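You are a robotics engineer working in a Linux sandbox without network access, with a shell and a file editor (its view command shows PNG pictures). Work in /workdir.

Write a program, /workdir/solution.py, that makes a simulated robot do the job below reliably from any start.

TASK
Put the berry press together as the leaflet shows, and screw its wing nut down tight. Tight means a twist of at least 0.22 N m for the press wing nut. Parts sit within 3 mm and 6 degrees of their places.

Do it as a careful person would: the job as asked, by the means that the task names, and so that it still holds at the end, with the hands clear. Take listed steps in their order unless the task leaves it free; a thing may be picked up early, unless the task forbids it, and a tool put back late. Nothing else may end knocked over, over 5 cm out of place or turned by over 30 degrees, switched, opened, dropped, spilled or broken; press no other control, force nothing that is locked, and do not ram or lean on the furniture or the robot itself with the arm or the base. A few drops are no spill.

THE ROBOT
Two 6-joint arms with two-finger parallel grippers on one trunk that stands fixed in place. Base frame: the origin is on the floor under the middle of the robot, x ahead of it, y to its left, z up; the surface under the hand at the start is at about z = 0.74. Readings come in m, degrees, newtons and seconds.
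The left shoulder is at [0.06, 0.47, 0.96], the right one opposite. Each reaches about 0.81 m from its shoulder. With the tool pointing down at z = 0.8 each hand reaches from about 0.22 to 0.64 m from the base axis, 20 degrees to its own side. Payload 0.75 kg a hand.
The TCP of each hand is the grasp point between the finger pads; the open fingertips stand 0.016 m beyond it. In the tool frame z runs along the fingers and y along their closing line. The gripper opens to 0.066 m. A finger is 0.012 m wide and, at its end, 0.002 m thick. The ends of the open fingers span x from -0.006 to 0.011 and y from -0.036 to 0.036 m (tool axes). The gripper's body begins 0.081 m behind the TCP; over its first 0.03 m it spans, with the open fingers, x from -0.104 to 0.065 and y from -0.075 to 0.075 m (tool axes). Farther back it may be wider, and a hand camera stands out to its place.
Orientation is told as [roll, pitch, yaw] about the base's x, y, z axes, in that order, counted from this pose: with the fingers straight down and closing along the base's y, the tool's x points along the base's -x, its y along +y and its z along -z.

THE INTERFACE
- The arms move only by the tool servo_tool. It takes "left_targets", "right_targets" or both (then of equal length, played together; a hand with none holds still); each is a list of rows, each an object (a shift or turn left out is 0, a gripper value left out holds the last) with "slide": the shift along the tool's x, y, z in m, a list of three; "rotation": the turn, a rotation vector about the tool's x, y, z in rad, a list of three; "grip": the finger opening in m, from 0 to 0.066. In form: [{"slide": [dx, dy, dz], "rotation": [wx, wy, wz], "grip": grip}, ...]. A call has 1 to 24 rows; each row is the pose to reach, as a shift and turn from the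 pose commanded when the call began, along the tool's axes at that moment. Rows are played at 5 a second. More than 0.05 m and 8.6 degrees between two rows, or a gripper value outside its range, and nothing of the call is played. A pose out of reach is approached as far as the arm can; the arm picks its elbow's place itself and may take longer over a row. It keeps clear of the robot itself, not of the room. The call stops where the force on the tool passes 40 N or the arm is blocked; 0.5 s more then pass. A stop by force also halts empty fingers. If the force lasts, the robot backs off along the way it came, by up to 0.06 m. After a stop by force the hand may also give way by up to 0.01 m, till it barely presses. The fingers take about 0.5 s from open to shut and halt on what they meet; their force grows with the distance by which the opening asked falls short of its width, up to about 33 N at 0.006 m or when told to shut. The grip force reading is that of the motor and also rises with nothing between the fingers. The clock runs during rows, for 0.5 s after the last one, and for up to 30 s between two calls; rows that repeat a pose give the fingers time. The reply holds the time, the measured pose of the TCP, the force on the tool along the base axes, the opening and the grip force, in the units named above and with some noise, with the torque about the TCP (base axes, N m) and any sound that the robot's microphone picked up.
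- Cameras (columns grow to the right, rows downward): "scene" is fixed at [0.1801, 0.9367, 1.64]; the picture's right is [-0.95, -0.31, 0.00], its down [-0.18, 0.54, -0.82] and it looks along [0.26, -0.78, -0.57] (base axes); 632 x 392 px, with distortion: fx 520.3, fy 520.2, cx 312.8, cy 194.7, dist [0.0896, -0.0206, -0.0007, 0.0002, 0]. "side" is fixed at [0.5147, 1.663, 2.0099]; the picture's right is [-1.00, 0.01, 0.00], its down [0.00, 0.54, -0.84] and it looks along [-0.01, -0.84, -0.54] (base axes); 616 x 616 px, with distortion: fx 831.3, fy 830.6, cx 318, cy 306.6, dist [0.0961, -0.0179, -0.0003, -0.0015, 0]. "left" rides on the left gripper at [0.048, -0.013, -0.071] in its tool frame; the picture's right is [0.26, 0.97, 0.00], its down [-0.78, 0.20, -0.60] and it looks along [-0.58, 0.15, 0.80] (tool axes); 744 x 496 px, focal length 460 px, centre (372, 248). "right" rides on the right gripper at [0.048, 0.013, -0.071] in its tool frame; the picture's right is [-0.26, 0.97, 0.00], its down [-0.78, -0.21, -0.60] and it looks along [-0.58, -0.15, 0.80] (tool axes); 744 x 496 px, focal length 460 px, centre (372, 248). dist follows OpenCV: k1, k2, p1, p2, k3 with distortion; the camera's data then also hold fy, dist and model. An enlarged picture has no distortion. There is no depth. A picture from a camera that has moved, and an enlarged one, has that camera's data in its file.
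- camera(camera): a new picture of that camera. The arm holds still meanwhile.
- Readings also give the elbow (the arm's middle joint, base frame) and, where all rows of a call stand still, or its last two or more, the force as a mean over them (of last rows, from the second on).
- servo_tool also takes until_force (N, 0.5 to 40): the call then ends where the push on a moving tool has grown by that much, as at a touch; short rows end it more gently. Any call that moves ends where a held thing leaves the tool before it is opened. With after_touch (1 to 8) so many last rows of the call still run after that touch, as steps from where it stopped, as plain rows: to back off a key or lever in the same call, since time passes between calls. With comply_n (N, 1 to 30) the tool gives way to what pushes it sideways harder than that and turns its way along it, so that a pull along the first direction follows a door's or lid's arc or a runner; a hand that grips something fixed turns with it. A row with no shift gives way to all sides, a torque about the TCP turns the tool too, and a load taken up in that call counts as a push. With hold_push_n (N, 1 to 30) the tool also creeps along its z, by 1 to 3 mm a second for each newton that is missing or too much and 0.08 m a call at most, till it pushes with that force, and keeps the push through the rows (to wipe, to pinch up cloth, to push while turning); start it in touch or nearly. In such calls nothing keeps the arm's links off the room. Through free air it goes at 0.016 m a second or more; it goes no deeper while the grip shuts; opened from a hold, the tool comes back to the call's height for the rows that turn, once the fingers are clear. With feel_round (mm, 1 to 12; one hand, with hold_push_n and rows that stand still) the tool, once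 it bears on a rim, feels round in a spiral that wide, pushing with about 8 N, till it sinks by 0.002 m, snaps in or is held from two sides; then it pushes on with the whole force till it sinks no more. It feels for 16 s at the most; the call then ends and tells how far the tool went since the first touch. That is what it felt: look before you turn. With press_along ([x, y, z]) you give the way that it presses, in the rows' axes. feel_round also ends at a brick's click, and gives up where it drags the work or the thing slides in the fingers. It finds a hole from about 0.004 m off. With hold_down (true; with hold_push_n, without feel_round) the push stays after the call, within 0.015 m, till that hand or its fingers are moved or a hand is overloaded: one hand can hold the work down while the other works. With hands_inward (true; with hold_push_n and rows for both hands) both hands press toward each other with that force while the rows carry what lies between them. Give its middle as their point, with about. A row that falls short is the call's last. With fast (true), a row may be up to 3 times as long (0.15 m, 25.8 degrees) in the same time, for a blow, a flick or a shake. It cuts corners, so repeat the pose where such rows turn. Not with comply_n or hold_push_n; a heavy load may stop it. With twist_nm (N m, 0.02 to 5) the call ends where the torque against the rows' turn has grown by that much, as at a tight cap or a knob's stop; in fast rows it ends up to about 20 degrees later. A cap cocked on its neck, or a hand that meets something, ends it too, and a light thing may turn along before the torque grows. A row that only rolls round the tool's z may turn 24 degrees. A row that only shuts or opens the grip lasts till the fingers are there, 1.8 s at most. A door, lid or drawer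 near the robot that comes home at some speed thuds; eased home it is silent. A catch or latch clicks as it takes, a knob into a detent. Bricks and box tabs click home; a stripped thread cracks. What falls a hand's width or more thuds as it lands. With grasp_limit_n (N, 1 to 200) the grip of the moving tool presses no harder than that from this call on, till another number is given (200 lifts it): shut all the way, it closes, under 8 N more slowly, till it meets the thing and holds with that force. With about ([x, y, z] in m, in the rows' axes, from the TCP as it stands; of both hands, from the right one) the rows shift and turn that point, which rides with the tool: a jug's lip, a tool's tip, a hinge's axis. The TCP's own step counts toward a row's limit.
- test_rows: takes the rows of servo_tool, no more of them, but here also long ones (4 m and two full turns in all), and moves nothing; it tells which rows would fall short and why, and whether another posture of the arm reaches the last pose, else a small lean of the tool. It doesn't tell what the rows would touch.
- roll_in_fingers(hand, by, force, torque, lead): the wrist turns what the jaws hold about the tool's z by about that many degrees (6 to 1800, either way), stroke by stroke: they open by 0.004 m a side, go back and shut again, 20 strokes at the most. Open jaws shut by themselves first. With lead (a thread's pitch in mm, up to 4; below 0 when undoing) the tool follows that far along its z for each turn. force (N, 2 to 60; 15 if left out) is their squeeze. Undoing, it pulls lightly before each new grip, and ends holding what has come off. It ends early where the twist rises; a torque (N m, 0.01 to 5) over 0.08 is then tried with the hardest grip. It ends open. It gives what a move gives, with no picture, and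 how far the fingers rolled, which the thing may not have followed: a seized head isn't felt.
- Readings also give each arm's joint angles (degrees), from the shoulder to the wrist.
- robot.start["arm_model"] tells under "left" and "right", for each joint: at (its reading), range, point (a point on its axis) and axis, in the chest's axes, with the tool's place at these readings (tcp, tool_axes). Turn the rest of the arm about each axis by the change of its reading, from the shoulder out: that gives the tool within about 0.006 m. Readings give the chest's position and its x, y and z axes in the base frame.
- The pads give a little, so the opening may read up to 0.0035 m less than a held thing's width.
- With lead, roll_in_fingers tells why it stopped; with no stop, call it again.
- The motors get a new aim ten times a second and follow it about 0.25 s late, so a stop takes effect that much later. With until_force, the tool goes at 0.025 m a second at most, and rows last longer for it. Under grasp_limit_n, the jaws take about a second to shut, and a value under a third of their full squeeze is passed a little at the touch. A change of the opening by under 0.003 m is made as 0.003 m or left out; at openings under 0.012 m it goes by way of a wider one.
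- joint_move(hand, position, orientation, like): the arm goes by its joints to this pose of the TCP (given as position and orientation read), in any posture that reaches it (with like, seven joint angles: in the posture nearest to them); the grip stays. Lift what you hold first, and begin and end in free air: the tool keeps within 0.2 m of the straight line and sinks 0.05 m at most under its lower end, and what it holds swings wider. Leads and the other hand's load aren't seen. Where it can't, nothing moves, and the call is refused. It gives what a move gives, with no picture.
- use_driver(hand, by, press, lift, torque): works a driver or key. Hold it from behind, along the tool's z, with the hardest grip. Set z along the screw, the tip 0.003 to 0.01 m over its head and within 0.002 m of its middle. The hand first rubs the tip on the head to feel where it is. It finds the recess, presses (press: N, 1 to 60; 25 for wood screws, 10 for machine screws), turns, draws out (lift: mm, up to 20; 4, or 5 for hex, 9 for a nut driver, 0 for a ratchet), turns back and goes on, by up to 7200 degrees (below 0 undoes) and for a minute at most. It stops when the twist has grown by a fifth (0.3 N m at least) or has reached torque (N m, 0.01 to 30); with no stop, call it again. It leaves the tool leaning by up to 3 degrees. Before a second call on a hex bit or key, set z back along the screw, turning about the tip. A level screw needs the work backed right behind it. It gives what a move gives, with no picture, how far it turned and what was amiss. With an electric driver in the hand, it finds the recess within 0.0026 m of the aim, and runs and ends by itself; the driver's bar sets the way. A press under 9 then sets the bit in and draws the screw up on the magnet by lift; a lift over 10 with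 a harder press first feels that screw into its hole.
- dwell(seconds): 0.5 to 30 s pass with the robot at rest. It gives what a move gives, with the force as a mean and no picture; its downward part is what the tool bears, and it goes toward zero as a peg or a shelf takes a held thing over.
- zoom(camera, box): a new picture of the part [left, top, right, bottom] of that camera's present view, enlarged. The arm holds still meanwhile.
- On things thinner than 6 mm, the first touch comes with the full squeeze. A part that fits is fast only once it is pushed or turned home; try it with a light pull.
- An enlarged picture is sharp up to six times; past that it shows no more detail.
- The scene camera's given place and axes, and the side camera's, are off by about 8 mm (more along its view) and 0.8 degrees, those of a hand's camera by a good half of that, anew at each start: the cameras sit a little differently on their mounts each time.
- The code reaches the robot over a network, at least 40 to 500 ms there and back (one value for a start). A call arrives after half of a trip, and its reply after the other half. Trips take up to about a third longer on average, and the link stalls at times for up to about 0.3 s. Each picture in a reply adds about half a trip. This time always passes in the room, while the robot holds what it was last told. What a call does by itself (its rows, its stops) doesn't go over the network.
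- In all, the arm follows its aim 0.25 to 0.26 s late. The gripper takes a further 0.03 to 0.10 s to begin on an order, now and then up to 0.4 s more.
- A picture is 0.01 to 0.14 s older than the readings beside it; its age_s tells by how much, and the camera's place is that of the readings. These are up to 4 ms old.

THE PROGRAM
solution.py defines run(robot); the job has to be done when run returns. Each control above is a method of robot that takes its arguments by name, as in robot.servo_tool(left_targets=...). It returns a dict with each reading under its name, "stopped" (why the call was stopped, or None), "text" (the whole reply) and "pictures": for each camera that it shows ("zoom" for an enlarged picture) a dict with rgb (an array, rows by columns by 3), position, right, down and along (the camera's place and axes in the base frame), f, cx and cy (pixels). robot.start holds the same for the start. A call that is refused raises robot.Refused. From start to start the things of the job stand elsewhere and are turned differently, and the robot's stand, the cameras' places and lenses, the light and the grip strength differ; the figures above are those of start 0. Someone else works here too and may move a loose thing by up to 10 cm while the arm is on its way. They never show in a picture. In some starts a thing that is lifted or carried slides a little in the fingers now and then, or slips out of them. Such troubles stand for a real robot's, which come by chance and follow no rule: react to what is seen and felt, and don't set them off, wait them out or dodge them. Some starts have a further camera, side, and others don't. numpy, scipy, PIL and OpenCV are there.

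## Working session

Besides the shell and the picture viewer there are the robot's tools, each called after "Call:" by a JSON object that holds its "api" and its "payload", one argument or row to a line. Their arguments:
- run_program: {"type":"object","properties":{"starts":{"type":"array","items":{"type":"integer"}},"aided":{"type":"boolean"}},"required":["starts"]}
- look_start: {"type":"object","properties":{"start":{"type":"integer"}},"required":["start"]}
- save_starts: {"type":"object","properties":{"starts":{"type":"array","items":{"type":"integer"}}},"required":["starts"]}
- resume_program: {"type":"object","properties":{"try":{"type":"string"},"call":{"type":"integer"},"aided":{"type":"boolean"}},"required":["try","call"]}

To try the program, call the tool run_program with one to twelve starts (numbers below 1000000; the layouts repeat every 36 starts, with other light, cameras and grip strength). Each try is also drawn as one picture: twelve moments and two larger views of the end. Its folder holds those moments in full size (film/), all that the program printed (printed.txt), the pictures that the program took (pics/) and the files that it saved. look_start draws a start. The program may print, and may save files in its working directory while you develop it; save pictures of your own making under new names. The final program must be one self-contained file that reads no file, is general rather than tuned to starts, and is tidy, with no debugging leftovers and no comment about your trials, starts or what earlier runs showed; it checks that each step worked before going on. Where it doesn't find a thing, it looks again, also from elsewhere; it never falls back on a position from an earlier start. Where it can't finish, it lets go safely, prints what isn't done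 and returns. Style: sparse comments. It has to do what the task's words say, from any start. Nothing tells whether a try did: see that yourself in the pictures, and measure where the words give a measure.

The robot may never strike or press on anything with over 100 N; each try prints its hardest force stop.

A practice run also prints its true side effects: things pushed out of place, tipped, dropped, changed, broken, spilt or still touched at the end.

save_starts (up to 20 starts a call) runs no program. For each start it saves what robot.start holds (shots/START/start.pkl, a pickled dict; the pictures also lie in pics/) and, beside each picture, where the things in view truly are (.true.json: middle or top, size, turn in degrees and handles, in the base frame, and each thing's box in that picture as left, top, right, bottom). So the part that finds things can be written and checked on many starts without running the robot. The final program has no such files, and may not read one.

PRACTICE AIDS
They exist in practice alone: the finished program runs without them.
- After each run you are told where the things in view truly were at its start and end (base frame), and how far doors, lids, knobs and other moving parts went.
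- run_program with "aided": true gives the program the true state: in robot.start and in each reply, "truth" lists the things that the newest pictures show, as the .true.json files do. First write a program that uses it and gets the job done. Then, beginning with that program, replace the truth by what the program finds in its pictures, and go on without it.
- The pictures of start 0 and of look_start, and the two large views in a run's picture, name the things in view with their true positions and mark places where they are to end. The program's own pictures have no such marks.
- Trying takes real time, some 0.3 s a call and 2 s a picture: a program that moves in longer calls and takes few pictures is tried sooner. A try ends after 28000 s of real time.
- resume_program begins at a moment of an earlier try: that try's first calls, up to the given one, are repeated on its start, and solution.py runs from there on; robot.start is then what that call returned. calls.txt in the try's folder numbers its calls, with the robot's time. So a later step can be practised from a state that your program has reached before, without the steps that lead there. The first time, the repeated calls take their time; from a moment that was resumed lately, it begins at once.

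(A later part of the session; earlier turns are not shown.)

```bash
cd /workdir && cat src/h_handling.py src/i_job.py
```

```text
# ---------------------------------------------------------------- picking up and setting down

PAD = mm(3.3, 0, 9)
UNLOADED = np.zeros((0, 3))


class Grasp:
    """The tool's pose in a thing's frame, with the fingers' pads at a point of it."""

    def __init__(self, at, towards, tilt, width, spare):
        R = leaning(towards, tilt)
        self.T, self.tilt = pose(at - R @ PAD, R), tilt
        self.width, self.opening = width, min(width + 2 * spare, OPEN)
        self.release = min(width + 12 * MM, OPEN)


class Seat:
    """Where a thing is to stand.

    entry: how far above that its foot meets what guides it; aside: where it waits to be measured;
    drop: how far above it may be let go where the hand has no room; stroke: how far it is then screwed on.
    """

    def __init__(self, T, entry=0.0, aside=(0, 0, 0), drop=0.0, stroke=0.0):
        self.T, self.entry, self.aside, self.drop, self.stroke = T, entry, np.array(aside, float), drop, stroke

    def raised(self, height, turn=0.0):
        return shifted(self.T, EZ * height) @ upright((0, 0, 0), turn)


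def backed(T, distance):
    return T @ pose(-EZ * distance)


def way_out(T):
    return shifted(backed(T, 0.03), EZ * 0.008)


def merit(room, clear):
    if room < 0 or clear < 1.5 * MM:
        return -np.inf
    return -np.exp(-room / (7 * DEG)) - np.exp(-clear / (5 * MM))


def first(option):
    return option[0]


class Handling(Cell):
    def turns(self, thing):
        return np.arange(0, 2 * np.pi - 0.01, thing.symmetry or 10 * DEG)

    def best_pick(self, hand, thing, grasp, T=None):
        """The merit and the tool's pose of the best way to take a thing that stands at T."""
        T = thing.frame.world if T is None else T
        others = self.space(hand, [thing], grasp.opening, UNLOADED, [])
        others.table -= 5 * MM
        own = Space(hand, [Body(thing.shape, Frame(T))], -np.inf, grasp.opening)
        best = -np.inf, None
        for turn in self.turns(thing):
            at = T @ upright((0, 0, 0), turn) @ grasp.T
            way = np.array([backed(at, 0.045), backed(at, 0.022), at, shifted(at, EZ * 0.035)])
            score = merit(*others.rate(way))
            if score > best[0] and own.rate(way[:3])[1] > 0:
                best = score, at
        return best

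    def way_down(self, grip, seat, turn, drop):
        heights = np.linspace(seat.entry + 8 * MM, drop, 2 + int(seat.entry / 0.03))
        way = [seat.raised(z, turn) @ grip for z in heights]
        way += [seat.raised(drop, turn - a) @ grip for a in np.arange(seat.stroke, 0, -0.4)[::-1]]
        return np.array([shifted(way[0], seat.aside)] + way + [way_out(way[-1])])

    def best_turn(self, hand, thing, grip, opening, seat):
        """The merit, the turn and the height of release of the best way to set a thing on its seat."""
        space = self.space(hand, [thing], opening, UNLOADED, [])
        space.table -= 5 * MM
        best = -np.inf, None, None
        for turn in np.arange(0, 2 * np.pi, 10 * DEG) if seat.stroke else self.turns(thing):
            for drop in np.arange(0, seat.drop + MM, 4 * MM):
                room, clear = space.rate(self.way_down(grip, seat, turn, drop))
                score = merit(room, clear) - drop / 0.08
                if score > best[0]:
                    best = score, turn, drop
                if room < 0 or clear > 12 * MM:
                    break
        return best

    def check_place(self, hand, thing, mm, deg, least):
        thing.cov = resting(thing.frame.world, mm, deg)
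        if not self.see([hand.picture()], [thing], least=least):
            raise Lost('the %s is not where it was' % thing.name)

    def look_over(self, hand, thing, near):
        """Checks from a safe distance, on the way to a pose, that a thing still stands in its place."""
        for T in self.viewpoints(hand, thing.centre, (0.2, 0.25), (30, 45), near, [])[:1]:
            self.make_room(hand, [T])
            self.go(hand, T, OPEN)
            self.check_place(hand, thing, 3, 3, 0.6)

    def take(self, hand, thing, grasp):
        """Takes a standing thing and lifts it a little."""
        at = self.best_pick(hand, thing, grasp)[1]
        self.make_room(hand, [at, backed(at, 0.045)])
        self.look_over(hand, thing, at)
        at = self.best_pick(hand, thing, grasp)[1]
        if at is None:
            raise Trouble('no way to take the ' + thing.name)
        grip = inv(thing.frame.world) @ at
        self.go(hand, backed(at, 0.045), grasp.opening)
        self.check_place(hand, thing, 2, 2, 0.5)
        hand.hold = grasp
        hand.glide(backed(thing.frame.world @ grip, 0.02))
        self.check_place(hand, thing, 1.5, 1.5, 0.45)
        at = thing.frame.world @ grip
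        hand.glide(at, relax=False)
        hand.settle(apply(at, PAD), PAD, 1.0 * MM, 1.2 * MM, 3)
        hand.relax()
        hand.grip(0, 5)
        if not -4.5 * MM < hand.width - grasp.width < 2.5 * MM:
            raise Lost('the fingers missed the ' + thing.name)
        across = hand.tool.T[:3, 1]
        T = shifted(thing.frame.world, across * (across @ (apply(hand.tool.T, PAD) - apply(at, PAD))))
        thing.put(T, spread(0.7, 1), hand.tool)
        hand.held = thing
        hand.friction.load(thing.weight)
        hand.glide(shifted(hand.tool.T, EZ * 0.035), 0.005, free=False)
        self.feel(hand)

    def loosened(self, hand, mm, deg):
        """The covariance of a held thing that may have slid along the pads or swung between them."""
        back = inv(hand.held.frame.T)
        R, o = back[:3, :3], apply(back, PAD)
        A = np.block([[R, np.cross(o, R.T).T], [np.zeros((3, 3)), R]])
        return A @ spread([mm, 0.3 * mm, mm], [0.4 * deg, deg, 0.4 * deg]) @ A.T

    def feel(self, hand):
        if not hand.holding():
            raise Lost('the %s slipped out of the fingers' % hand.held.name)

    def post(self, watcher, thing, point, way):
        """Brings a hand to where it has a good view of a thing near a point, clear of the other's way."""
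        hand = self.other(watcher)
        others = hand.bodies + [b for T in way[[1, len(way) // 2, -2, -1]] for b in hand.bodies_at(T)]
        options, was = [], watcher.tool.T
        poses = self.viewpoints(watcher, point, (0.21, 0.27), (22, 38, 52), others=others)
        if self.space(watcher, others=others).clearance(watcher.q) > 0.02:
            poses.append(was)
        for T in poses:
            watcher.tool.T = T
            seen = self.in_sight(thing, watcher.camera, watcher.lens_data)
            sight = unit((point - watcher.camera.world[:3, 3]) * [1, 1, 0])
            across = np.linalg.norm(np.cross(sight, unit(hand.tool.T[:3, 2] * [1, 1, 0])))
            score = np.sqrt(seen[0] * (20 + min(seen[1], 500))) * (0.7 + across)
            options.append((score * (1.3 if T is was else 1), T))
        watcher.tool.T = was
        best = max(options, key=first, default=(0, self.rest_pose(watcher)))[1]
        if best is not was:
            self.go(watcher, best, OPEN, polite=True)

    def in_sight(self, thing, frame, lens):
        """How much of a thing and of the base a camera would show."""
        probe = copy.copy(self.eyes[0].whole)
        probe.frame, (probe.f, probe.size, probe.centre) = frame, lens
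        self.stage([probe], [thing])
        return [probe.edges(body)[4].sum() for body in (thing, self.base)]

    def room_view(self, thing):
        """An enlarged picture from the fixed camera that has the better sight of a thing."""
        def sight(eye):
            return self.in_sight(thing, eye.frame, (4 * eye.whole.f, 4 * eye.whole.size, 4 * eye.whole.centre))[0]

        centre = thing.centre + 0.05 * unit(self.base.centre - thing.centre)
        view = max(self.eyes, key=sight).picture(centre, 0.12)
        return [view] if view else []

    def all_views(self, thing):
        return [hand.picture() for hand in self.hands] + self.room_view(thing)

    def watch(self, hand, mm, deg):
        """Measures where the held thing is, with all cameras."""
        thing = hand.held
        self.feel(hand)
        views, known = self.all_views(thing), thing.cov
        for scale, least in ((1, 0.68), (4, 0.6), (9, 0.55)):
            thing.cov = known + self.loosened(hand, scale * mm, scale * deg)
            if self.see(views, [thing], least=least):
                return
        raise Trouble('cannot make out the %s in the hand' % thing.name)

    def hover(self, hand, seat):
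        """Brings the held thing to just above the entry of its seat; gives the turn and the drop."""
        thing, height = hand.held, seat.entry + 11 * MM

        def plan():
            _, turn, drop = self.best_turn(hand, thing, inv(thing.frame.T), hand.hold.release, seat)
            if turn is None:
                raise Trouble('no way to set the %s down' % thing.name)
            return turn, drop

        turn, drop = plan()
        way = self.way_down(inv(thing.frame.T), seat, turn, drop)
        self.make_room(hand, way)
        self.go(hand, shifted(way[0], EZ * 8 * MM))
        self.post(self.other(hand), thing, apply(seat.raised(height), thing.middle * 0.5) - EZ * 0.02, way)
        self.watch(hand, 1.5, 3)
        if thing.symmetry:
            turn = plan()[0]
        for _ in range(4):
            hand.glide(seat.raised(height, turn) @ inv(thing.frame.T))
            self.watch(hand, 0.5, 0.7)
            off = np.abs(gap(seat.raised(height, turn), thing.frame.world))
            if off[:3].max() < 5 * MM and off[3:].max() < 2 * DEG:
                break
        hand.glide(seat.raised(height - 6 * MM, turn) @ inv(thing.frame.T), relax=False)
        hand.settle(seat.raised(height - 6 * MM)[:3, 3], thing.frame.T[:3, 3])
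        return turn, drop

    def set_down(self, hand, seat):
        thing = hand.held
        turn, drop = self.hover(hand, seat)
        for _ in range(3):
            if all(hand.lower(seat.raised(height)[:3, 3], thing.frame.T[:3, 3], pace, 0.5 * MM) < 3 * MM
                   for height, pace in ((max(seat.entry - 24 * MM, drop), 4 * MM), (drop, 8 * MM))):
                break
            hand.relax()
            self.watch(hand, 1.5, 3)
            off = gap(seat.raised(0, turn), thing.frame.world)
            self.note(hand, drop, seat)
            if off[2] < max(seat.drop, 3 * MM) and np.hypot(*off[3:5]) < 4 * DEG:
                break
            if off[2] > seat.entry - 0.012:
                raise Trouble('the %s does not go in' % thing.name)
            hand.lift(6 * MM)
            hand.glide(seat.raised(off[2] + 6 * MM, turn) @ inv(thing.frame.T), 0.003, free=False)
        else:
            raise Trouble('the %s does not go down' % thing.name)
        self.note(hand, drop, seat)
        self.let_go(hand)
        thing.put(seat.raised(0, turn), spread(1, 1))

    def let_go(self, hand):
        if hand.held:
            hand.held.put(hand.held.frame.world, hand.held.cov)
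        hand.held = None
        hand.friction.load(0)
        hand.relax()
        hand.grip(hand.hold.release)
        hand.glide(way_out(hand.tool.T), 0.005)
        hand.hold = None

    def note(self, *args):
        pass


# ---------------------------------------------------------------- the job

def grasps(at, towards, width, spare, tilts):
    return [Grasp(mm(*at), towards * DEG, tilt * DEG, width * MM, spare * MM) for tilt in tilts]


class Job(Handling):
    def __init__(self, robot):
        super().__init__(robot)
        self.grid.grasps = grasps((0, 0, 16), 0, 28, 10, np.arange(45, 61, 2.5))
        self.plate.grasps = grasps((0, 0, 76), 0, 29.6, 10, range(30, 51, 4))
        self.block.grasps = grasps((0, 0, 21), 0, 50, 8, range(20, 61, 5))
        self.collar.grasps = grasps((0, 0, 11.5), 0, 38, 10, range(20, 56, 5))
        self.hoop.grasps = [g for way in (90, -90) for g in grasps((59.8, 0, 29), way, 5.9, 8, range(10, 51, 5))]
        self.nut.grasps = grasps((0, 0, 12.5), 0, 25.6, 8, range(30, 61, 5))
        self.grid.weight, self.hoop.weight, self.plate.weight, self.block.weight, self.collar.weight = 0.8, 1.5, 4.5, 0.5, 0.7
        self.stave_grasps = grasps((0, 0, 100), 0, 9.9, 7, range(10, 66, 5))

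    def unpack(self):
        super().unpack()
        for stave in self.staves:
            stave.grasps = self.stave_grasps

    def on_rod(self, height, drop=0.0):
        return Seat(self.base.frame.T @ pose(EZ * height), ROD_TOP - height, drop=drop)

    def socket(self, angle):
        T = self.base.frame.T @ upright((0, 0, 0), angle * DEG)
        return Seat(T @ upright([SOCKET_RADIUS, 0, FLOOR], np.pi / 2), SOCKET_TOP - FLOOR, 0.025 * T[:3, 0])

    def spots(self, thing):
        """Seats on the bare table between the arms and the press."""
        radius = np.hypot(*thing.skin[:, :2].T).max()
        edge = self.base.frame.T[:3, 3] - EX * (0.16 + radius)
        for aside in (0.05, 0.0, -0.05):
            place = edge + EY * aside
            others = [t for t in self.known() if t is not thing]
            if all(t.shape.distance(apply(inv(t.frame.world), [place + EZ * 0.005]))[0] > radius + 0.03 for t in others):
                for yaw in np.arange(0, thing.symmetry or 0.1, 15 * DEG):
                    yield Seat(upright(place, yaw))

    def plan(self, thing, seat):
        """The hand, the grasp and the next seat: the final one, or a spot from where it is within reach."""
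        ways = [(hand, grasp) for hand in self.hands for grasp in thing.grasps]
        sets = [self.best_turn(hand, thing, g.T, g.release, seat)[0] - 0.3 * (g.tilt - 0.55) ** 2 for hand, g in ways]
        picks = [self.best_pick(hand, thing, grasp)[0] for hand, grasp in ways]
        direct = np.add(sets, picks)
        options = [(direct.max(), *ways[direct.argmax()], seat)]
        if direct.max() < max(sets) - 1.0:
            firsts, seconds = ([i for i in np.argsort(scores)[::-1][:n] if scores[i] > -np.inf]
                               for scores, n in ((picks, 8), (sets, 3)))
            for spot in self.spots(thing):
                onward = max([sets[i] + self.best_pick(*ways[i][:1], thing, ways[i][1], spot.T)[0] for i in seconds],
                             default=-np.inf)
                for i in firsts:
                    hand, grasp = ways[i]
                    if onward + picks[i] - 0.7 > max(options, key=first)[0]:
                        score = self.best_turn(hand, thing, grasp.T, grasp.release, spot)[0]
                        options.append((onward + picks[i] + score - 0.7, hand, grasp, spot))
        best = max(options, key=first)
        if best[0] == -np.inf:
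            raise Trouble('the %s is out of reach' % thing.name)
        return best[1:]

    def sits(self, thing, seat):
        """Whether the pictures show the thing on the seat."""
        turn = np.round(yaw_of(inv(seat.T) @ thing.frame.world) / np.pi) * np.pi
        T = seat.raised(0, turn)
        thing.put(T, spread(1.5, 2))
        if not self.see(self.all_views(thing), [thing], least=0.62):
            return False
        off = np.abs(gap(T, thing.frame.world))
        return np.linalg.norm(off[:3]) < 2.8 * MM and np.linalg.norm(off[3:5 + bool(thing.symmetry)]) < 5 * DEG

    def back_off(self, hand, seat):
        """Gets a hand that met with trouble into free air."""
        if hand.holding():
            foot = hand.held.frame.world[:3, 3] - seat.T[:3, 3]
            rise = seat.entry + 0.015 - foot[2] if np.hypot(*foot[:2]) < 0.015 else 0.0
            hand.lift(max(rise, 0.01))
        elif hand.hold:
            self.let_go(hand)
        hand.anchor()

    def find(self, thing, seat):
        """Looks for a thing that has been moved or has fallen."""
        place = np.r_[thing.centre[:2], self.table]
        was, thing.cov = thing.frame.world, None
        for hand in self.hands:
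            self.rest(hand)
        if np.hypot(*(place - seat.T[:3, 3])[:2]) < 0.03 and seat.entry and self.sits(thing, seat):
            return
        thing.put(was, None)
        self.locate([thing], [place] + [place + 0.15 * heading(a) for a in np.radians([0, 90, 180, 270])])

    def fit(self, thing, seat):
        """Brings a thing to its seat, by way of the table where need be, and makes up for mishaps."""
        hand, goal, mishaps = self.right, seat, 0
        while not thing.placed:
            try:
                if thing.cov is None:
                    self.find(thing, seat)
                    goal = seat
                    if np.linalg.norm(gap(seat.T, thing.frame.world)[:3]) < 3 * MM:
                        thing.placed = True
                        break
                if not hand.held:
                    hand, grasp, goal = self.plan(thing, seat)
                    self.take(hand, thing, grasp)
                self.set_down(hand, goal)
                if goal is seat:
                    thing.placed = self.sits(thing, seat)
                    if not thing.placed:
                        raise Lost('the %s does not sit in its place' % thing.name)
            except Trouble as trouble:
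                print(trouble)
                mishaps += 1
                if mishaps > 7:
                    raise
                lost = isinstance(trouble, Lost) or (hand.held and not hand.holding())
                self.back_off(hand, goal)
                if lost:
                    thing.cov = None

    def next_stave(self):
        """The stave in the rack that stands nearest to the left arm's side."""
        return max((s for s in self.staves if not s.placed), key=lambda s: 3 * s.centre[1] - s.centre[0])
```

```bash
cd /workdir && cat src/j_nut.py exp/trace.py exp/e7.py exp/e9.py exp/e10.py; cat t.sh tmp/ed.py
```

```text
# ---------------------------------------------------------------- the wing nut

TIP, PITCH = mm(3.3, 0, 14), 1.7 * MM
WING_RADIUS, WING_HEIGHT = 24 * MM, 26 * MM


def circling(centre, R, angles):
    """Tool poses, all turned alike, with the shut fingertips on the circle of the nut's wings."""
    return np.array([pose(centre + WING_RADIUS * heading(a) + EZ * WING_HEIGHT - R @ TIP, R) for a in angles])


class Press(Job):
    def __init__(self, robot):
        super().__init__(robot)
        self.grips = [(grasp, bonus * DEG) for at, ahead, width, bonus in (
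            ((0, 0, 14), 0, 25.6, 0), ((0, 0, 14), -14, 25.6, 7), ((-23, 0, 24), 0, 5.3, -45))
            for grasp in grasps(at, ahead, width, 9, range(35, 51, 5))]

    def bearing(self, hand, point):
        return np.arctan2(*(point - hand.chain.shoulder)[1::-1])

    def nudge(self, hand):
        """Pushes a wing of the nut round on the table, till the wings line up with the arm."""
        nut = self.nut

        def plan(tilt, way):
            T = nut.frame.world
            towards = self.bearing(hand, T[:3, 3])
            off = way * ((way * (yaw_of(T) - towards)) % np.pi)
            angles = np.linspace(off + way * 40 * DEG, max(20 * DEG, abs(off) - 65 * DEG) * way, 14)
            arc = circling(T[:3, 3] - EZ * 2 * MM, leaning(towards, tilt), towards + angles)
            poses = np.array([shifted(arc[0], EZ * 0.035), *arc, shifted(arc[-1], EZ * 0.03)])
            return merit(*self.space(hand, [nut], 0.0, others=[]).rate(poses)) - abs(off) - 0.3 * tilt, poses

        choice = max([(t * DEG, way) for t in range(25, 66, 5) for way in (1, -1)], key=lambda c: plan(*c)[0])
        score, poses = plan(*choice)
        if score == -np.inf:
            raise Trouble('the wing nut is out of reach')
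        self.make_room(hand, poses)
        self.look_over(hand, nut, poses[0])
        self.go(hand, plan(*choice)[1][0], OPEN)
        self.check_place(hand, nut, 2, 2, 0.5)
        poses = plan(*choice)[1]
        hand.grip(0)
        hand.glide(poses[1])
        hand.follow(hand.error.solve(poses[2:-1]), free=False)
        hand.glide(poses[-1])
        nut.cov = None

    def threaded(self, angle=0.0, press=0.0):
        """The nut's pose on the rod's axis, screwed on by an angle."""
        T = inv(self.base.frame.T) @ self.nut.frame.world
        return self.base.frame.T @ upright(EZ * (T[2, 3] - press - angle * PITCH / (2 * np.pi)), yaw_of(T) - angle)

    def best_stroke(self):
        """The hand, the grasp, its pose on the nut, and the angle of the longest stroke."""
        angles, options = np.arange(0, 121, 5) * DEG, []
        poses = np.array([self.threaded(a) for a in angles])
        for hand in self.hands:
            for grasp, bonus in self.grips:
                space = self.space(hand, [self.nut], grasp.opening, UNLOADED, [])
                for turn in (0, np.pi):
                    grip = upright((0, 0, 0), turn) @ grasp.T
                    Q, before = hand.error.solve(poses @ grip), hand.error.solve(poses @ backed(grip, 0.035))
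                    room = np.minimum(hand.chain.room(Q), hand.chain.room(before))
                    n = np.argmin(np.r_[room > 5 * DEG, False])
                    n = n and np.argmin(np.r_[space.clearance(Q[:n]) > 2 * MM, False])
                    if n > 3:
                        score = angles[n - 1] + bonus + 0.2 * np.median(room[:n])
                        options.append((score, hand, grasp, grip, angles[n - 1]))
        if not options:
            raise Trouble('no hand can turn the wing nut')
        return max(options, key=first)[1:]

    def sight_nut(self, hand, deg):
        self.nut.put(self.threaded(), spread([0.15, 0.15, 0.7], [0.4, 0.4, deg]))
        if not self.see([hand.picture()], [self.nut], least=0.55):
            raise Lost('cannot make out the wing nut on the rod')

    def seize(self, hand, grasp, grip, angle):
        nut = self.nut
        self.make_room(hand, [backed(self.threaded(a) @ grip, back) for a in (0, angle / 2, angle) for back in (0.035, 0)])
        self.go(hand, backed(self.threaded() @ grip, 0.035), grasp.opening)
        self.sight_nut(hand, 3)
        at, hand.hold = self.threaded() @ grip, grasp
        hand.glide(at, relax=False)
        hand.settle(apply(at, PAD), PAD, 1.2 * MM, 1.5 * MM, 2)
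        hand.grip(0, 3)
        if not -4.5 * MM < hand.width - grasp.width < 2.5 * MM:
            raise Lost('the fingers missed the wing nut')
        nut.put(self.threaded(), nut.cov, hand.tool)
        hand.held = nut

    def twist(self, hand, angle, **options):
        """Turns the held nut about the rod."""
        angles = np.linspace(0, angle, int(angle / (5.6 * DEG)) + 2)[1:]
        poses = np.array([self.threaded(a, 1.5 * MM) for a in angles]) @ inv(self.nut.frame.T)
        hand.follow(hand.error.solve(poses), free=False, relax=False, **options)

    def wrench(self, hand):
        """The torque with which the nut resists the hand."""
        return (hand.torque + np.cross(hand.tool.T[:3, 3] - self.threaded()[:3, 3], hand.force))[2]


# ---- dev tracer
import pickle, time as _time, sys as _sys
np.set_printoptions(precision=2, suppress=True, linewidth=200)
class Trace:
    start_path = None; dump = (); n = 0; calls = 0; truth = {}; t = 0; save = True; verbose = False; cell = None
_out = open('trace.txt', 'w')
def note(*a):
    print('[%d %.0fs]' % (Trace.calls, Trace.t), *a, file=_out, flush=True)
def fmt(d): return '(%s | %s)' % (' '.join('%.1f' % (x / MM) for x in d[:3]), ' '.join('%.1f' % (x / DEG) for x in d[3:]))
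def overlay(view):
    im = view.rgb[..., ::-1].copy()
    cols = [(0, 255, 0), (255, 255, 0), (255, 0, 255), (0, 255, 255), (255, 128, 0)]
    for k, b in enumerate(view.bodies):
        for u in view.edges(b)[2]: cv2.circle(im, (int(u[0] * 16), int(u[1] * 16)), 9, cols[k % 5], -1, cv2.LINE_AA, 4)
    return im
class Spy:
    def __init__(s, robot): s.r = robot; s.start = robot.start; s.Refused = robot.Refused; s.take(robot.start)
    def take(s, r):
        Trace.t = r.get('time_s', Trace.t)
        if r.get('truth'):
            Trace.last = r['truth']
            for t in r['truth']: Trace.truth[t['name']] = t
    def __getattr__(s, name):
        f = getattr(s.r, name)
        def g(**k):
            Trace.calls += 1
            r = f(**k); s.take(r)
            if r.get('stopped'): note('STOPPED', name, r['stopped'])
            txt = r.get('text', '')
            for line in txt.split('\n'):
                if any(w in line.lower() for w in ('sound', 'heard', 'thud', 'click', 'crack', 'slid', 'left the')): note('TEXT', line)
            return r
        return g
def owner(cell, frame):
    for h in cell.hands:
        if frame is h.camera or frame is h.tool: return h.name
    for e in cell.eyes:
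        if frame is e.frame: return e.name
    for t in cell.things:
        if frame is t.frame: return t.name
    return '?'
_see = Cell.see
def see(self, views, subjects=(), *a, **k):
    frames = [h.tool for h in self.hands] + [e.frame for e in self.eyes] + [t.frame for t in subjects]
    before = [f.T.copy() for f in frames]; t0 = _time.time()
    pre = state(self) if k.get('keep', True) else None
    fit = _see(self, views, subjects, *a, **k)
    caller = _sys._getframe(1).f_code.co_name
    if pre and (fit is None or caller in Trace.dump):
        pickle.dump((pre, [(owner(self, v.frame), cv2.imencode('.png', v.rgb)[1], v.f, v.centre) for v in views], [self.things.index(t) for t in subjects], a, k, fit and state(self)), open('see%03d.pkl' % (Trace.n + 1), 'wb'))
    if k.get('keep', True):
        Trace.n += 1
        moved = ['%s%s' % (owner(self, f), fmt(gap(b, f.T))) for f, b in zip(frames, before) if np.abs(f.T - b).max() > 1e-9]
        sh = 'FAILED' if fit is None else ' '.join('%s/%s:%.2f(%d)' % (owner(self, v.frame)[:2], owner(self, b.frame)[-5:], s, n) for (v, b), (s, n) in fit.support.items())
        note('see#%d' % Trace.n, _sys._getframe(1).f_code.co_name, sh, '>', ' '.join(moved), '%.1fs' % (_time.time() - t0))
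        if Trace.save:
            for v in views: cv2.imwrite('v%03d_%s.jpg' % (Trace.n, owner(self, v.frame)), overlay(v), [1, 88])
    elif Trace.verbose:
        note('   try', subjects[0].name, '%.2f(%d)' % fit.share(subjects[0]), np.round(fit.result[subjects[0].frame][:3, 3] * 1000))
    return fit
Cell.see = see
def in_base(cell, thing):
    D = inv(cell.base.frame.T) @ thing.frame.world
    return 'xyz %s yaw %.1f tilt %.1f' % (np.round(D[:3, 3] * 1000, 1), yaw_of(D) / DEG, tilt_of(D) / DEG)

def _note(self, hand, height, seat):
    note('   lower to %.0f:' % (height / MM), fmt(gap(seat.T, hand.held.frame.world)), 'F', hand.force, 'w %.1f' % (hand.width / MM), 'load %.1f' % hand.friction.x[24])
Handling.note = _note
def wrap_method(cls, name, after=None):
    f = getattr(cls, name)
    def g(self, *a, **k):
        t0 = _time.time()
        r = f(self, *a, **k)
        if after: after(self, r, _time.time() - t0, *a, **k)
        return r
    setattr(cls, name, g)
wrap_method(Hand, 'grip', lambda h, r, t, w, *a: note('grip', h.name, '%.0f -> %.1f' % (w / MM, r / MM), h.squeeze, 'q', np.round(h.q / DEG)))
wrap_method(Job, 'plan', lambda c, r, t, th, seat: note('plan', th.name, r[0].name, 'tilt %.0f' % (r[1].tilt / DEG), 'direct' if r[2] is seat else 'via %s yaw %.0f' % (r[2].T[:2, 3], yaw_of(r[2].T) / DEG), '%.1fs' % t))
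wrap_method(Job, 'sits', lambda c, r, t, th, seat: note('SITS', r, th.name, in_base(c, th), truth_of(c, th)))
def truth_of(cell, thing):
    c = thing.centre - cell.base.frame.T[:3, 3]
    c = cell.base.frame.T[:3, :3].T @ c
    cands = [t for t in getattr(Trace, 'last', []) if thing.name in t['name']]
    if not cands: return 'no truth'
    t = min(cands, key=lambda t: np.linalg.norm(np.array(t['centre']) - [.53, -.05, .74] - c))
    return 'TRUE %s yaw %s tilt %s; believed %s' % (np.round((np.array(t['centre']) - [.53, -.05, .74]) * 1000), t['yaw'], t['tilt'], np.round(c * 1000, 1))

HAND_KEYS = ('angles', 'width', 'squeeze', 'force', 'torque', 'q', 'aim')
def state(cell):
    return copy.deepcopy(dict(calls=Trace.calls, n=Trace.n, table=cell.table, start=Trace.start_path,
             hands=[dict(ex=h.error.x, eP=h.error.P, el=h.error.last, fx=h.friction.x, fP=h.friction.P, cam=h.camera.T,
                         held=h.held and cell.things.index(h.held), hold=h.hold and vars(h.hold), **{k: getattr(h, k) for k in HAND_KEYS}) for h in cell.hands],
             eyes=[(e.frame.T, e.cov) for e in cell.eyes],
             things=[(t.name, t.frame.T, t.cov, t.placed) for t in cell.things], extra=getattr(cell, 'extra', None)))
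def snap(cell, tag):
    pickle.dump(state(cell), open('snap_%s.pkl' % tag, 'wb'))
    note('SNAP', tag, 'call', Trace.calls)
def begin(robot, cls, path=None):
    import os
    if path is None:
        Trace.start_path = None
        pickle.dump(dict(robot.start), open('start.pkl', 'wb'))
        return cls(Spy(robot))
    s = pickle.load(open(path, 'rb'))
    Trace.start_path = s['start'] or os.path.join(os.path.dirname(path), 'start.pkl')
    spy = Spy(robot); spy.start = pickle.load(open(Trace.start_path, 'rb'))
    cell = cls(spy)
    restore(cell, s)
    return cell
def restore(cell, s):
    Trace.calls, Trace.n, cell.table, cell.extra = s['calls'], s['n'], s['table'], s['extra']
    if len(s['things']) > len(cell.things):
        cell.rack.cov = spread(1, 1); cell.unpack()
    for t, (name, T, cov, placed) in zip(cell.things, s['things']):
        t.frame.T, t.cov, t.placed = T, cov, placed
    for e, (T, cov) in zip(cell.eyes, s['eyes']): e.frame.T, e.cov = T, cov
    for h, d in zip(cell.hands, s['hands']):
        h.error.x, h.error.P, h.error.last, h.friction.x, h.friction.P, h.camera.T = (d[k] for k in ('ex', 'eP', 'el', 'fx', 'fP', 'cam'))
        if len(h.friction.x) == 24: h.friction.x, h.friction.P = np.r_[h.friction.x, 0], np.pad(h.friction.P, (0, 1))
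        for k in HAND_KEYS: setattr(h, k, d[k])
        for finger, side in zip(h.fingers, (1, -1)): finger.frame.T = pose(EY * side * h.width / 2)
        h.refresh()
        if d['held'] is not None:
            h.held = cell.things[d['held']]; h.held.frame.parent = h.tool
        if d['hold']:
            h.hold = Grasp.__new__(Grasp); vars(h.hold).update(d['hold'])
def _slide(h, r, t, target, point=(0, 0, 0), *a, **k):
    if Trace.slides: note('      slide miss', np.round((apply(h.tool.T, point) - target) / MM, 1), 'z %.1f' % ((apply(h.tool.T, point)[2] - TABLE) / MM), 'F', h.force, 'w %.1f' % (h.width / MM))
Trace.slides = False
wrap_method(Hand, 'slide', _slide)

_print = print
def print(*a, **k):
    if 'file' not in k: note('PRINT', *a)
    _print(*a, **k)

def look(cell, tag, mm=2, deg=15):
    nut = cell.nut
    nut.cov = spread([mm, mm, mm], [3, 3, deg])
    fit = cell.see(cell.all_views(nut), [nut], least=0.5)
    note('LOOK', tag, bool(fit), in_base(cell, nut), truth_of(cell, nut))

def run(robot):
    cell = begin(robot, Press, '/workdir/runs/021_start0/snap_collar.pkl')
    t0 = _time.time()
    nut, hand = cell.nut, cell.right
    seat = Seat(cell.base.frame.T @ pose(EZ * (ROD_TOP - 3 * MM)), 3 * MM, stroke=90 * DEG)
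    for _ in range(3):
        if max(cell.best_pick(hand, nut, g)[0] for g in nut.grasps) > -0.6:
            break
        cell.nudge(hand)
        note('nudged')
        cell.find(nut, seat)
        note('nut now', in_base(cell, nut), truth_of(cell, nut), 'off %.0f' % (wrap(yaw_of(nut.frame.world) - cell.bearing(hand, nut.centre), np.pi) / DEG))
    _, grasp, goal = cell.plan(nut, seat)
    cell.take(hand, nut, grasp)
    turn, drop = cell.hover(hand, seat)
    note('hover', in_base(cell, nut), truth_of(cell, nut), turn / DEG)
    Trace.slides = True
    left = hand.lower(seat.raised(-3 * MM)[:3, 3], nut.frame.T[:3, 3], 2 * MM, 0.5 * MM, 4 * MM)
    Trace.slides = False
    note('lowered', left, in_base(cell, nut))
    cell.watch(hand, 1, 2)
    note('watched', in_base(cell, nut), truth_of(cell, nut))
    z = gap(seat.T, nut.frame.world)[2]
    grip = inv(nut.frame.T)
    for k in range(3):
        poses = np.array([seat.raised(z - 3 * MM, turn - a * DEG) @ grip for a in np.linspace(30 * k, 30 * k + 30, 9)[1:]])
        hand.follow(hand.error.solve(poses), free=False, relax=False)
        note('stroke', k, in_base(cell, nut), 'F', hand.force, 'T', hand.torque, 'w', hand.width)
        cell.watch(hand, 1, 2)
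        note('watched', in_base(cell, nut), truth_of(cell, nut))
    cell.let_go(hand)
    nut.frame.parent = None
    look(cell, 'released')
    snap(cell, 'started')
    note('real', _time.time() - t0)

def run(robot):
    cell = begin(robot, Press, '/workdir/runs/023_start0/snap_started.pkl')
    nut = cell.nut
    t0 = _time.time()
    axis = cell.base.frame.T
    C = inv(axis) @ cell.collar.frame.T
    note('collar', C[:3, 3] * 1000)
    cell.collar.put(axis @ pose([*C[:2, 3], 177 * MM]), cell.collar.cov)
    cell.marks.append(cell.collar)
    for n in range(30):
        if gap(axis, nut.frame.world)[2] < 189.5 * MM:
            snap(cell, 'n%d' % n)
        hand, grasp, grip, angle = cell.best_stroke()
        cell.seize(hand, grasp, grip, angle)
        txt = 'STROKE %s t%.0f w%.1f a%.0f %s %s real %.0f' % (hand.name[0], grasp.tilt / DEG, hand.width / MM, angle / DEG, in_base(cell, nut)[14:], truth_of(cell, nut)[14:32], _time.time() - t0)
        try:
            cell.twist(hand, angle, twist_nm=0.3)
            note(txt, 'M %.2f' % cell.wrench(hand))
        except Stopped as e:
            note(txt, 'M %.2f' % cell.wrench(hand), hand.force, hand.torque)
            hand.picture()
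            note('   stop', in_base(cell, nut), truth_of(cell, nut)[:36])
            if gap(axis, nut.frame.world)[2] < 190 * MM:
                hand.call('dwell', seconds=0.5)
                note('   dwell M %.2f' % cell.wrench(hand), in_base(cell, nut))
                hand.anchor()
                note('   anchored M %.2f' % cell.wrench(hand), in_base(cell, nut))
                start, held = cell.threaded(), inv(nut.frame.T)
                for a in np.arange(2, 50, 2) * DEG:
                    hand.play([hand.chain.forward(hand.error.solve(start @ upright((0, 0, 0), -a) @ held) - hand.friction.band(hand.q)[0])] * 2)
                    hand.picture()
                    note('    a %.0f yaw %.1f %s M %.2f Mz(tool) %.2f' % (a / DEG, yaw_of(inv(axis) @ nut.frame.world) / DEG, truth_of(cell, nut)[21:32], cell.wrench(hand), hand.torque @ hand.tool.T[:3, 2]), 'w %.1f' % (hand.width / MM))
                    if cell.wrench(hand) > 1.2:
                        break
                hand.hold.release = 0.05
                cell.let_go(hand)
                cell.sight_nut(hand, 15)
                break
            hand.anchor()
        cell.let_go(hand)
        cell.sight_nut(hand, 8)
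    note('END', in_base(cell, nut), truth_of(cell, nut))

def run(robot):
    cell = begin(robot, Press, '/workdir/runs/027_start0/snap_n23.pkl')
    nut = cell.nut
    axis = cell.base.frame.T
    cell.marks.append(cell.collar)
    if WING: cell.grips = [(g, b) for g, b in cell.grips if g.width < 0.01]
    hand, grasp, grip, angle = cell.best_stroke()
    cell.seize(hand, grasp, grip, angle)
    start, held = cell.threaded(), inv(nut.frame.T)
    log = []
    for a in np.arange(4, 84, 4) * DEG:
        poses = np.array([start @ upright(-EZ * MM, -x) @ held for x in (a - 2 * DEG, a)])
        hand.follow(hand.error.solve(poses), free=False, relax=False)
        hand.picture()
        D = inv(axis) @ nut.frame.world
        lag = (hand.chain.inverse(hand.aim) + hand.friction.band(hand.q)[0] - hand.q) / DEG
        note('a %.0f yaw %.1f %s M %.2f Mz %.2f' % (a / DEG, yaw_of(D) / DEG, truth_of(cell, nut)[22:32], cell.wrench(hand), hand.torque @ hand.tool.T[:3, 2]), 'w %.1f' % (hand.width / MM), np.round(D[:2, 3] / MM, 1), 'Ft', np.round(hand.force @ hand.tool.T[:3, :3], 1), np.round(lag, 1))
        log.append((hand.q, hand.aim, hand.force, hand.torque, hand.tool.T, hand.friction.band(hand.q)))
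        if cell.wrench(hand) > 1.3 or np.linalg.norm(hand.force) > 30:
            break
    pickle.dump(log, open('log.pkl', 'wb'))
    hand.hold.release = 0.05
    cell.let_go(hand)
    hand.picture()
    note('END', in_base(cell, nut), truth_of(cell, nut))
WING = True
#!/bin/bash
# t.sh rundir [pattern-to-drop]
grep -v "search\|train\|survey s${2:+\\|$2}" $1/trace.txt | cut -c1-${W:-200}
def sub(p, a, b):
    p='/workdir/'+p; s=open(p).read(); assert s.count(a)==1, (p, s.count(a), a); open(p,'w').write(s.replace(a,b))
def cut(p, a, b, new):
    p='/workdir/'+p; s=open(p).read(); i=s.index(a); j=s.index(b,i+1) if b else len(s); open(p,'w').write(s[:i]+new+s[j:])
```

```bash
cd /workdir && ls runs | tail -12; for r in runs/028* runs/029*; do echo $r; grep -v "see#" $r/trace.txt | cut -c1-170; done; grep -v "see#\|slide miss" runs/023_start0/trace.txt | cut -c1-190
```

```text
019_start0
019_start1
020_start0
021_start0
022_start0
023_start0
024_start0
025_start0
026_start0
027_start0
028_start0
029_start0
runs/028_start0
[1235 2297s] grip right 0 -> 24.5 32.6 q [ 28.  56.  44.  53.  65. -81.]
[1237 2299s] a 4 yaw 90.8 yaw -89.0  M 0.43 Mz -0.20 w 24.5 [ 0.5 -0.2] Ft [ -4.5 -16.3   5.2] [ 0.4 -0.8  0.3 -0.2 -0.3  0.8]
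[1239 2300s] a 8 yaw 86.9 yaw -93.0  M 0.44 Mz -0.11 w 24.5 [ 0.4 -0.2] Ft [ -3.9 -14.3   5.4] [ 0.3 -0.7  0.4 -0.1 -0.3  0.8]
[1241 2302s] a 12 yaw 82.6 yaw -97.0  M 0.42 Mz -0.25 w 24.5 [ 0.6 -0.3] Ft [ -5.2 -11.9   7.1] [ 0.3 -0.7  0.4  0.2 -0.2  0.2]
[1243 2304s] a 16 yaw 79.1 yaw -99.0  M 0.56 Mz -0.21 w 24.5 [ 0.4 -0.5] Ft [ -4.7 -11.1   6.2] [ 0.3 -0.6  0.3  0.  -0.3  0.9]
[1245 2306s] a 20 yaw 75.5 yaw -101.0 M 0.62 Mz -0.29 w 24.6 [ 0.4 -0.2] Ft [ -5.  -10.7   6.2] [ 0.4 -0.8  0.8 -0.2 -0.9  1.2]
[1247 2307s] a 24 yaw 71.3 yaw -103.0 M 0.68 Mz -0.32 w 24.8 [ 0.3 -0.2] Ft [ -5.5 -10.3   7.6] [ 0.4 -0.6  0.4 -0.6 -0.5  1.4]
[1249 2309s] a 28 yaw 67.3 yaw -103.0 M 0.71 Mz -0.33 w 25.2 [ 0.3 -0.4] Ft [-5.9 -7.9  8.2] [ 0.4 -0.6  0.5 -0.2 -0.6  1.1]
[1251 2311s] a 32 yaw 62.8 yaw -103.0 M 0.43 Mz -0.08 w 25.2 [0.6 0.4] Ft [-6.1 -8.1 11.5] [ 0.3 -0.5  0.3 -0.7 -0.1  1.1]
[1253 2312s] a 36 yaw 58.8 yaw -103.0 M 0.25 Mz -0.23 w 25.1 [1.1 0.6] Ft [-5.8 -5.  10.3] [ 0.2 -0.6  0.3 -0.7  0.1  1.2]
[1255 2314s] a 40 yaw 54.8 yaw -103.0 M 0.24 Mz -0.14 w 24.8 [1.5 1.3] Ft [-6.5 -4.5 13.1] [ 0.2 -0.6  0.4 -0.7  0.3  1.2]
[1257 2316s] a 44 yaw 50.6 yaw -104.0 M 0.40 Mz -0.03 w 24.8 [2.  1.7] Ft [-8.7 -5.1 17. ] [ 0.2 -0.7  0.5 -0.9  0.3  1.1]
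[1259 2318s] a 48 yaw 46.7 yaw -108.0 M 0.74 Mz -0.06 w 24.9 [2.1 1.5] Ft [-9.8 -4.7 17.4] [ 0.2 -0.7  0.5 -0.3  0.5  0.8]
[1261 2320s] a 52 yaw 43.2 yaw -111.0 M 0.91 Mz -0.26 w 25.0 [2.6 1.7] Ft [-8.4 -2.8 10.3] [ 0.4 -0.4  0.6 -2.   0.3  2.7]
[1263 2321s] a 56 yaw 39.0 yaw -114.0 M 1.23 Mz -0.29 w 25.3 [2.7 1.3] Ft [-6.5 -2.4  7.9] [0.3 0.  0.2 0.1 0.7 0.7]
[1265 2323s] a 60 yaw 35.0 yaw -115.0 M 1.16 Mz -0.22 w 27.2 [ 2.8 -0.2] Ft [ 1.2 -4.4 -1.8] [ 0.5  0.6 -0.2 -0.3  0.8  1.1]
[1267 2325s] a 64 yaw 31.0 yaw -116.0 M 1.24 Mz -0.20 w 28.4 [ 3.2 -0.8] Ft [ 1.8 -5.1 -3. ] [ 0.6  0.7 -0.1 -0.8  0.6  1.6]
[1269 2326s] a 68 yaw 27.1 yaw -117.0 M 1.42 Mz -0.26 w 29.8 [ 3.  -1.8] Ft [ 3.8 -7.7 -3.8] [ 0.6  0.9 -0.4  0.1  0.8  0.9]
[1271 2329s] grip right 50 -> 49.8 0.1 q [ 46.  40.  72. -37.  23.  50.]
[1273 2332s] END xyz [  3.   -1.8 189.8] yaw 27.1 tilt 0.7 TRUE [  0.   0. 206.] yaw -117.0 tilt 0; believed [  2.8  -1.8 207.3]
runs/029_start0
[1234 2295s] grip right 0 -> 5.2 32.6 q [ 28.  55.  40.  41.  70. -74.]
[1236 2296s] a 4 yaw 91.0 yaw -88.0  M 0.71 Mz -0.14 w 5.1 [ 0.7 -0.2] Ft [ -5.9 -17.4   3.9] [ 0.4 -0.8  0.5 -0.3 -0.4  0.6]
[1238 2298s] a 8 yaw 86.9 yaw -92.0  M 0.72 Mz -0.11 w 5.2 [ 1. -0.] Ft [ -7.3 -16.1   5.6] [ 0.3 -0.6  0.3 -0.1 -0.   0.6]
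[1240 2300s] a 12 yaw 82.7 yaw -96.0  M 0.77 Mz -0.18 w 5.2 [ 1.  -0.3] Ft [ -7.4 -15.3   7. ] [ 0.3 -0.5  0.2  0.   0.1  0.4]
[1242 2302s] a 16 yaw 78.9 yaw -99.0  M 0.80 Mz -0.25 w 5.2 [ 1.2 -0.4] Ft [ -6.8 -13.9   6.7] [ 0.4 -0.5  0.2 -0.2  0.   0.8]
[1244 2303s] a 20 yaw 75.2 yaw -102.0 M 0.87 Mz -0.34 w 5.3 [ 1.7 -0.7] Ft [ -6.3 -11.7   7.1] [ 0.5 -0.9  0.8 -0.  -0.7  0.8]
[1246 2305s] a 24 yaw 71.5 yaw -104.0 M 0.98 Mz -0.47 w 5.7 [ 2.1 -0.8] Ft [ -8.4 -11.6   7.9] [ 0.5 -0.7  0.6  0.  -0.3  1.3]
[1248 2307s] a 28 yaw 67.6 yaw -106.0 M 1.08 Mz -0.53 w 6.2 [ 2.8 -1.1] Ft [ -9.  -12.   10.4] [ 0.6 -0.6  0.2 -0.4  0.2  2. ]
[1250 2308s] a 32 yaw 63.3 yaw -107.0 M 1.09 Mz -0.56 w 7.2 [ 4.1 -1.6] Ft [ -9.7 -10.6  12.6] [ 0.6 -0.7  0.5 -0.   0.1  1.5]
[1252 2310s] a 36 yaw 59.1 yaw -108.0 M 1.13 Mz -0.60 w 8.3 [ 5.  -2.4] Ft [-10.2 -10.8  13.9] [ 0.6 -0.6  0.2  0.3  0.6  1.4]
[1254 2312s] a 40 yaw 55.2 yaw -109.0 M 1.15 Mz -0.61 w 9.2 [ 5.7 -3.6] Ft [-10.9  -8.6  14.1] [ 0.9 -0.6  0.3 -0.2  0.3  1.8]
[1256 2314s] a 44 yaw 51.0 yaw -110.0 M 0.95 Mz -0.59 w 10.3 [ 6.7 -4.3] Ft [-12.2  -7.6  13. ] [ 0.8 -0.7  0.4  0.5  0.3  1.2]
[1258 2316s] a 48 yaw 47.1 yaw -111.0 M 1.06 Mz -0.66 w 11.2 [ 7.4 -4.8] Ft [-12.8  -6.6  14.2] [ 1.  -0.7  0.4  0.2  0.4  1.7]
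[1260 2317s] a 52 yaw 42.9 yaw -112.0 M 1.09 Mz -0.59 w 12.4 [ 8.4 -5.6] Ft [-10.3  -4.8  11.2] [ 1.2 -0.4  0.5  0.1  0.2  1.6]
[1262 2319s] a 56 yaw 38.9 yaw -112.0 M 1.01 Mz -0.52 w 13.6 [ 9.4 -6.3] Ft [-3.1 -4.4  7.7] [ 1.4  0.   0.1 -0.5  0.9  2.1]
[1264 2321s] a 60 yaw 34.3 yaw -113.0 M 0.92 Mz -0.40 w 14.9 [10.3 -7.3] Ft [ 2.4 -7.  -2. ] [ 1.3  0.4 -0.2  0.8  0.9  0.4]
[1266 2323s] a 64 yaw 30.3 yaw -114.0 M 1.11 Mz -0.46 w 15.9 [11.5 -8.2] Ft [ 1.  -5.9 -0.9] [ 1.6  0.5 -0.1  0.2  1.   0.9]
[1268 2324s] a 68 yaw 26.4 yaw -114.0 M 1.25 Mz -0.62 w 16.9 [11.6 -9.7] Ft [-1.  -6.4 -0.1] [ 1.7  0.7 -0.6  0.7  1.3  0.8]
[1270 2326s] a 72 yaw 22.4 yaw -116.0 M 1.13 Mz -0.55 w 17.7 [ 12.  -11.1] Ft [ 3.1 -8.4 -2.6] [ 1.7  0.7 -0.5  0.8  0.9  0.9]
[1272 2328s] a 76 yaw 18.1 yaw -116.0 M 0.91 Mz -0.41 w 18.8 [ 11.6 -13. ] Ft [ 4.  -9.3 -2.6] [ 1.9  0.8 -0.3  0.2  0.3  1.4]
[1274 2330s] a 80 yaw 13.8 yaw -116.0 M 0.97 Mz -0.44 w 19.8 [ 11.7 -14.9] Ft [  6.7 -13.1  -5.1] [ 1.9  1.  -0.7  0.7  0.3  0.7]
[1276 2333s] grip right 50 -> 49.7 0.2 q [ 48.  41.  64. -31.  44.  53.]
[1278 2336s] END xyz [ 11.7 -14.9 188.9] yaw 13.8 tilt 1.0 TRUE [  0.   0. 206.] yaw -116.0 tilt 0; believed [ 11.5 -14.7 206.4]
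[876 1492s] grip right 0 -> 0.0 25.8 q [ 8. 63. 52. -2. 30.  8.]
[879 1501s] nudged
[886 1525s] nut now xyz [ 199.4 -345.9   -0.4] yaw 18.5 tilt 0.1 TRUE [ 200. -346.   18.] yaw -161.0 tilt 0; believed [ 199.4 -345.9   17. ] off 14
[886 1525s] plan wing nut right tilt 40 direct 0.3s
[896 1550s] grip right 0 -> 25.2 33.1 q [  3.  69.  52.  29.  21. -37.]
[910 1578s] hover xyz [ -0.2   0.2 210. ] yaw 90.3 tilt 0.2 TRUE [  0.   0. 227.] yaw -90.0 tilt 1; believed [ -0.3   0.1 227.5] 90.0
[915 1584s] lowered -0.00040689623786982487 xyz [ -0.3  -0.1 198.6] yaw 90.1 tilt 0.5
[918 1584s] watched xyz [  0.2   0.  198.1] yaw 90.0 tilt 0.6 TRUE [  0.   0. 216.] yaw -90.0 tilt 0; believed [ -0.    0.  215.6]
[919 1587s] stroke 0 xyz [  0.   -0.2 198.6] yaw 60.1 tilt 0.5 F [12.4  6.6  0.7] T [-0.08  0.17  0.21] w 0.0251
[922 1587s] watched xyz [  0.1   0.  198.2] yaw 60.2 tilt 0.5 TRUE [  0.   0. 215.] yaw -120.0 tilt 0; believed [ -0.    0.1 215.6]
[923 1591s] stroke 1 xyz [ -0.3   0.2 198.7] yaw 30.0 tilt 0.1 F [-10.8 -10.9   1.7] T [ 0.16 -0.07  0.12] w 0.0251
[926 1591s] watched xyz [  0.    0.1 198.1] yaw 30.0 tilt 0.3 TRUE [  0.   0. 215.] yaw -150.0 tilt 0; believed [ -0.    0.2 215.6]
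[927 1595s] stroke 2 xyz [  0.    0.1 198.5] yaw 0.0 tilt 0.3 F [ -8.8 -11.2   0.2] T [0.11 0.05 0.17] w 0.0251
[930 1595s] watched xyz [ -0.   -0.  197.9] yaw -0.0 tilt 0.5 TRUE [  0.   0. 215.] yaw -180.0 tilt 0; believed [  0.    0.1 215.4]
[932 1599s] grip right 38 -> 38.1 0.0 q [ 50.  50.  49. -34.  56.  67.]
[936 1602s] LOOK released True xyz [ -0.    0.1 197.9] yaw -0.3 tilt 0.2 TRUE [  0.   0. 215.] yaw -180.0 tilt 0; believed [  0.    0.1 215.3]
[936 1602s] SNAP started call 936
[936 1602s] real 117.46122598648071
```

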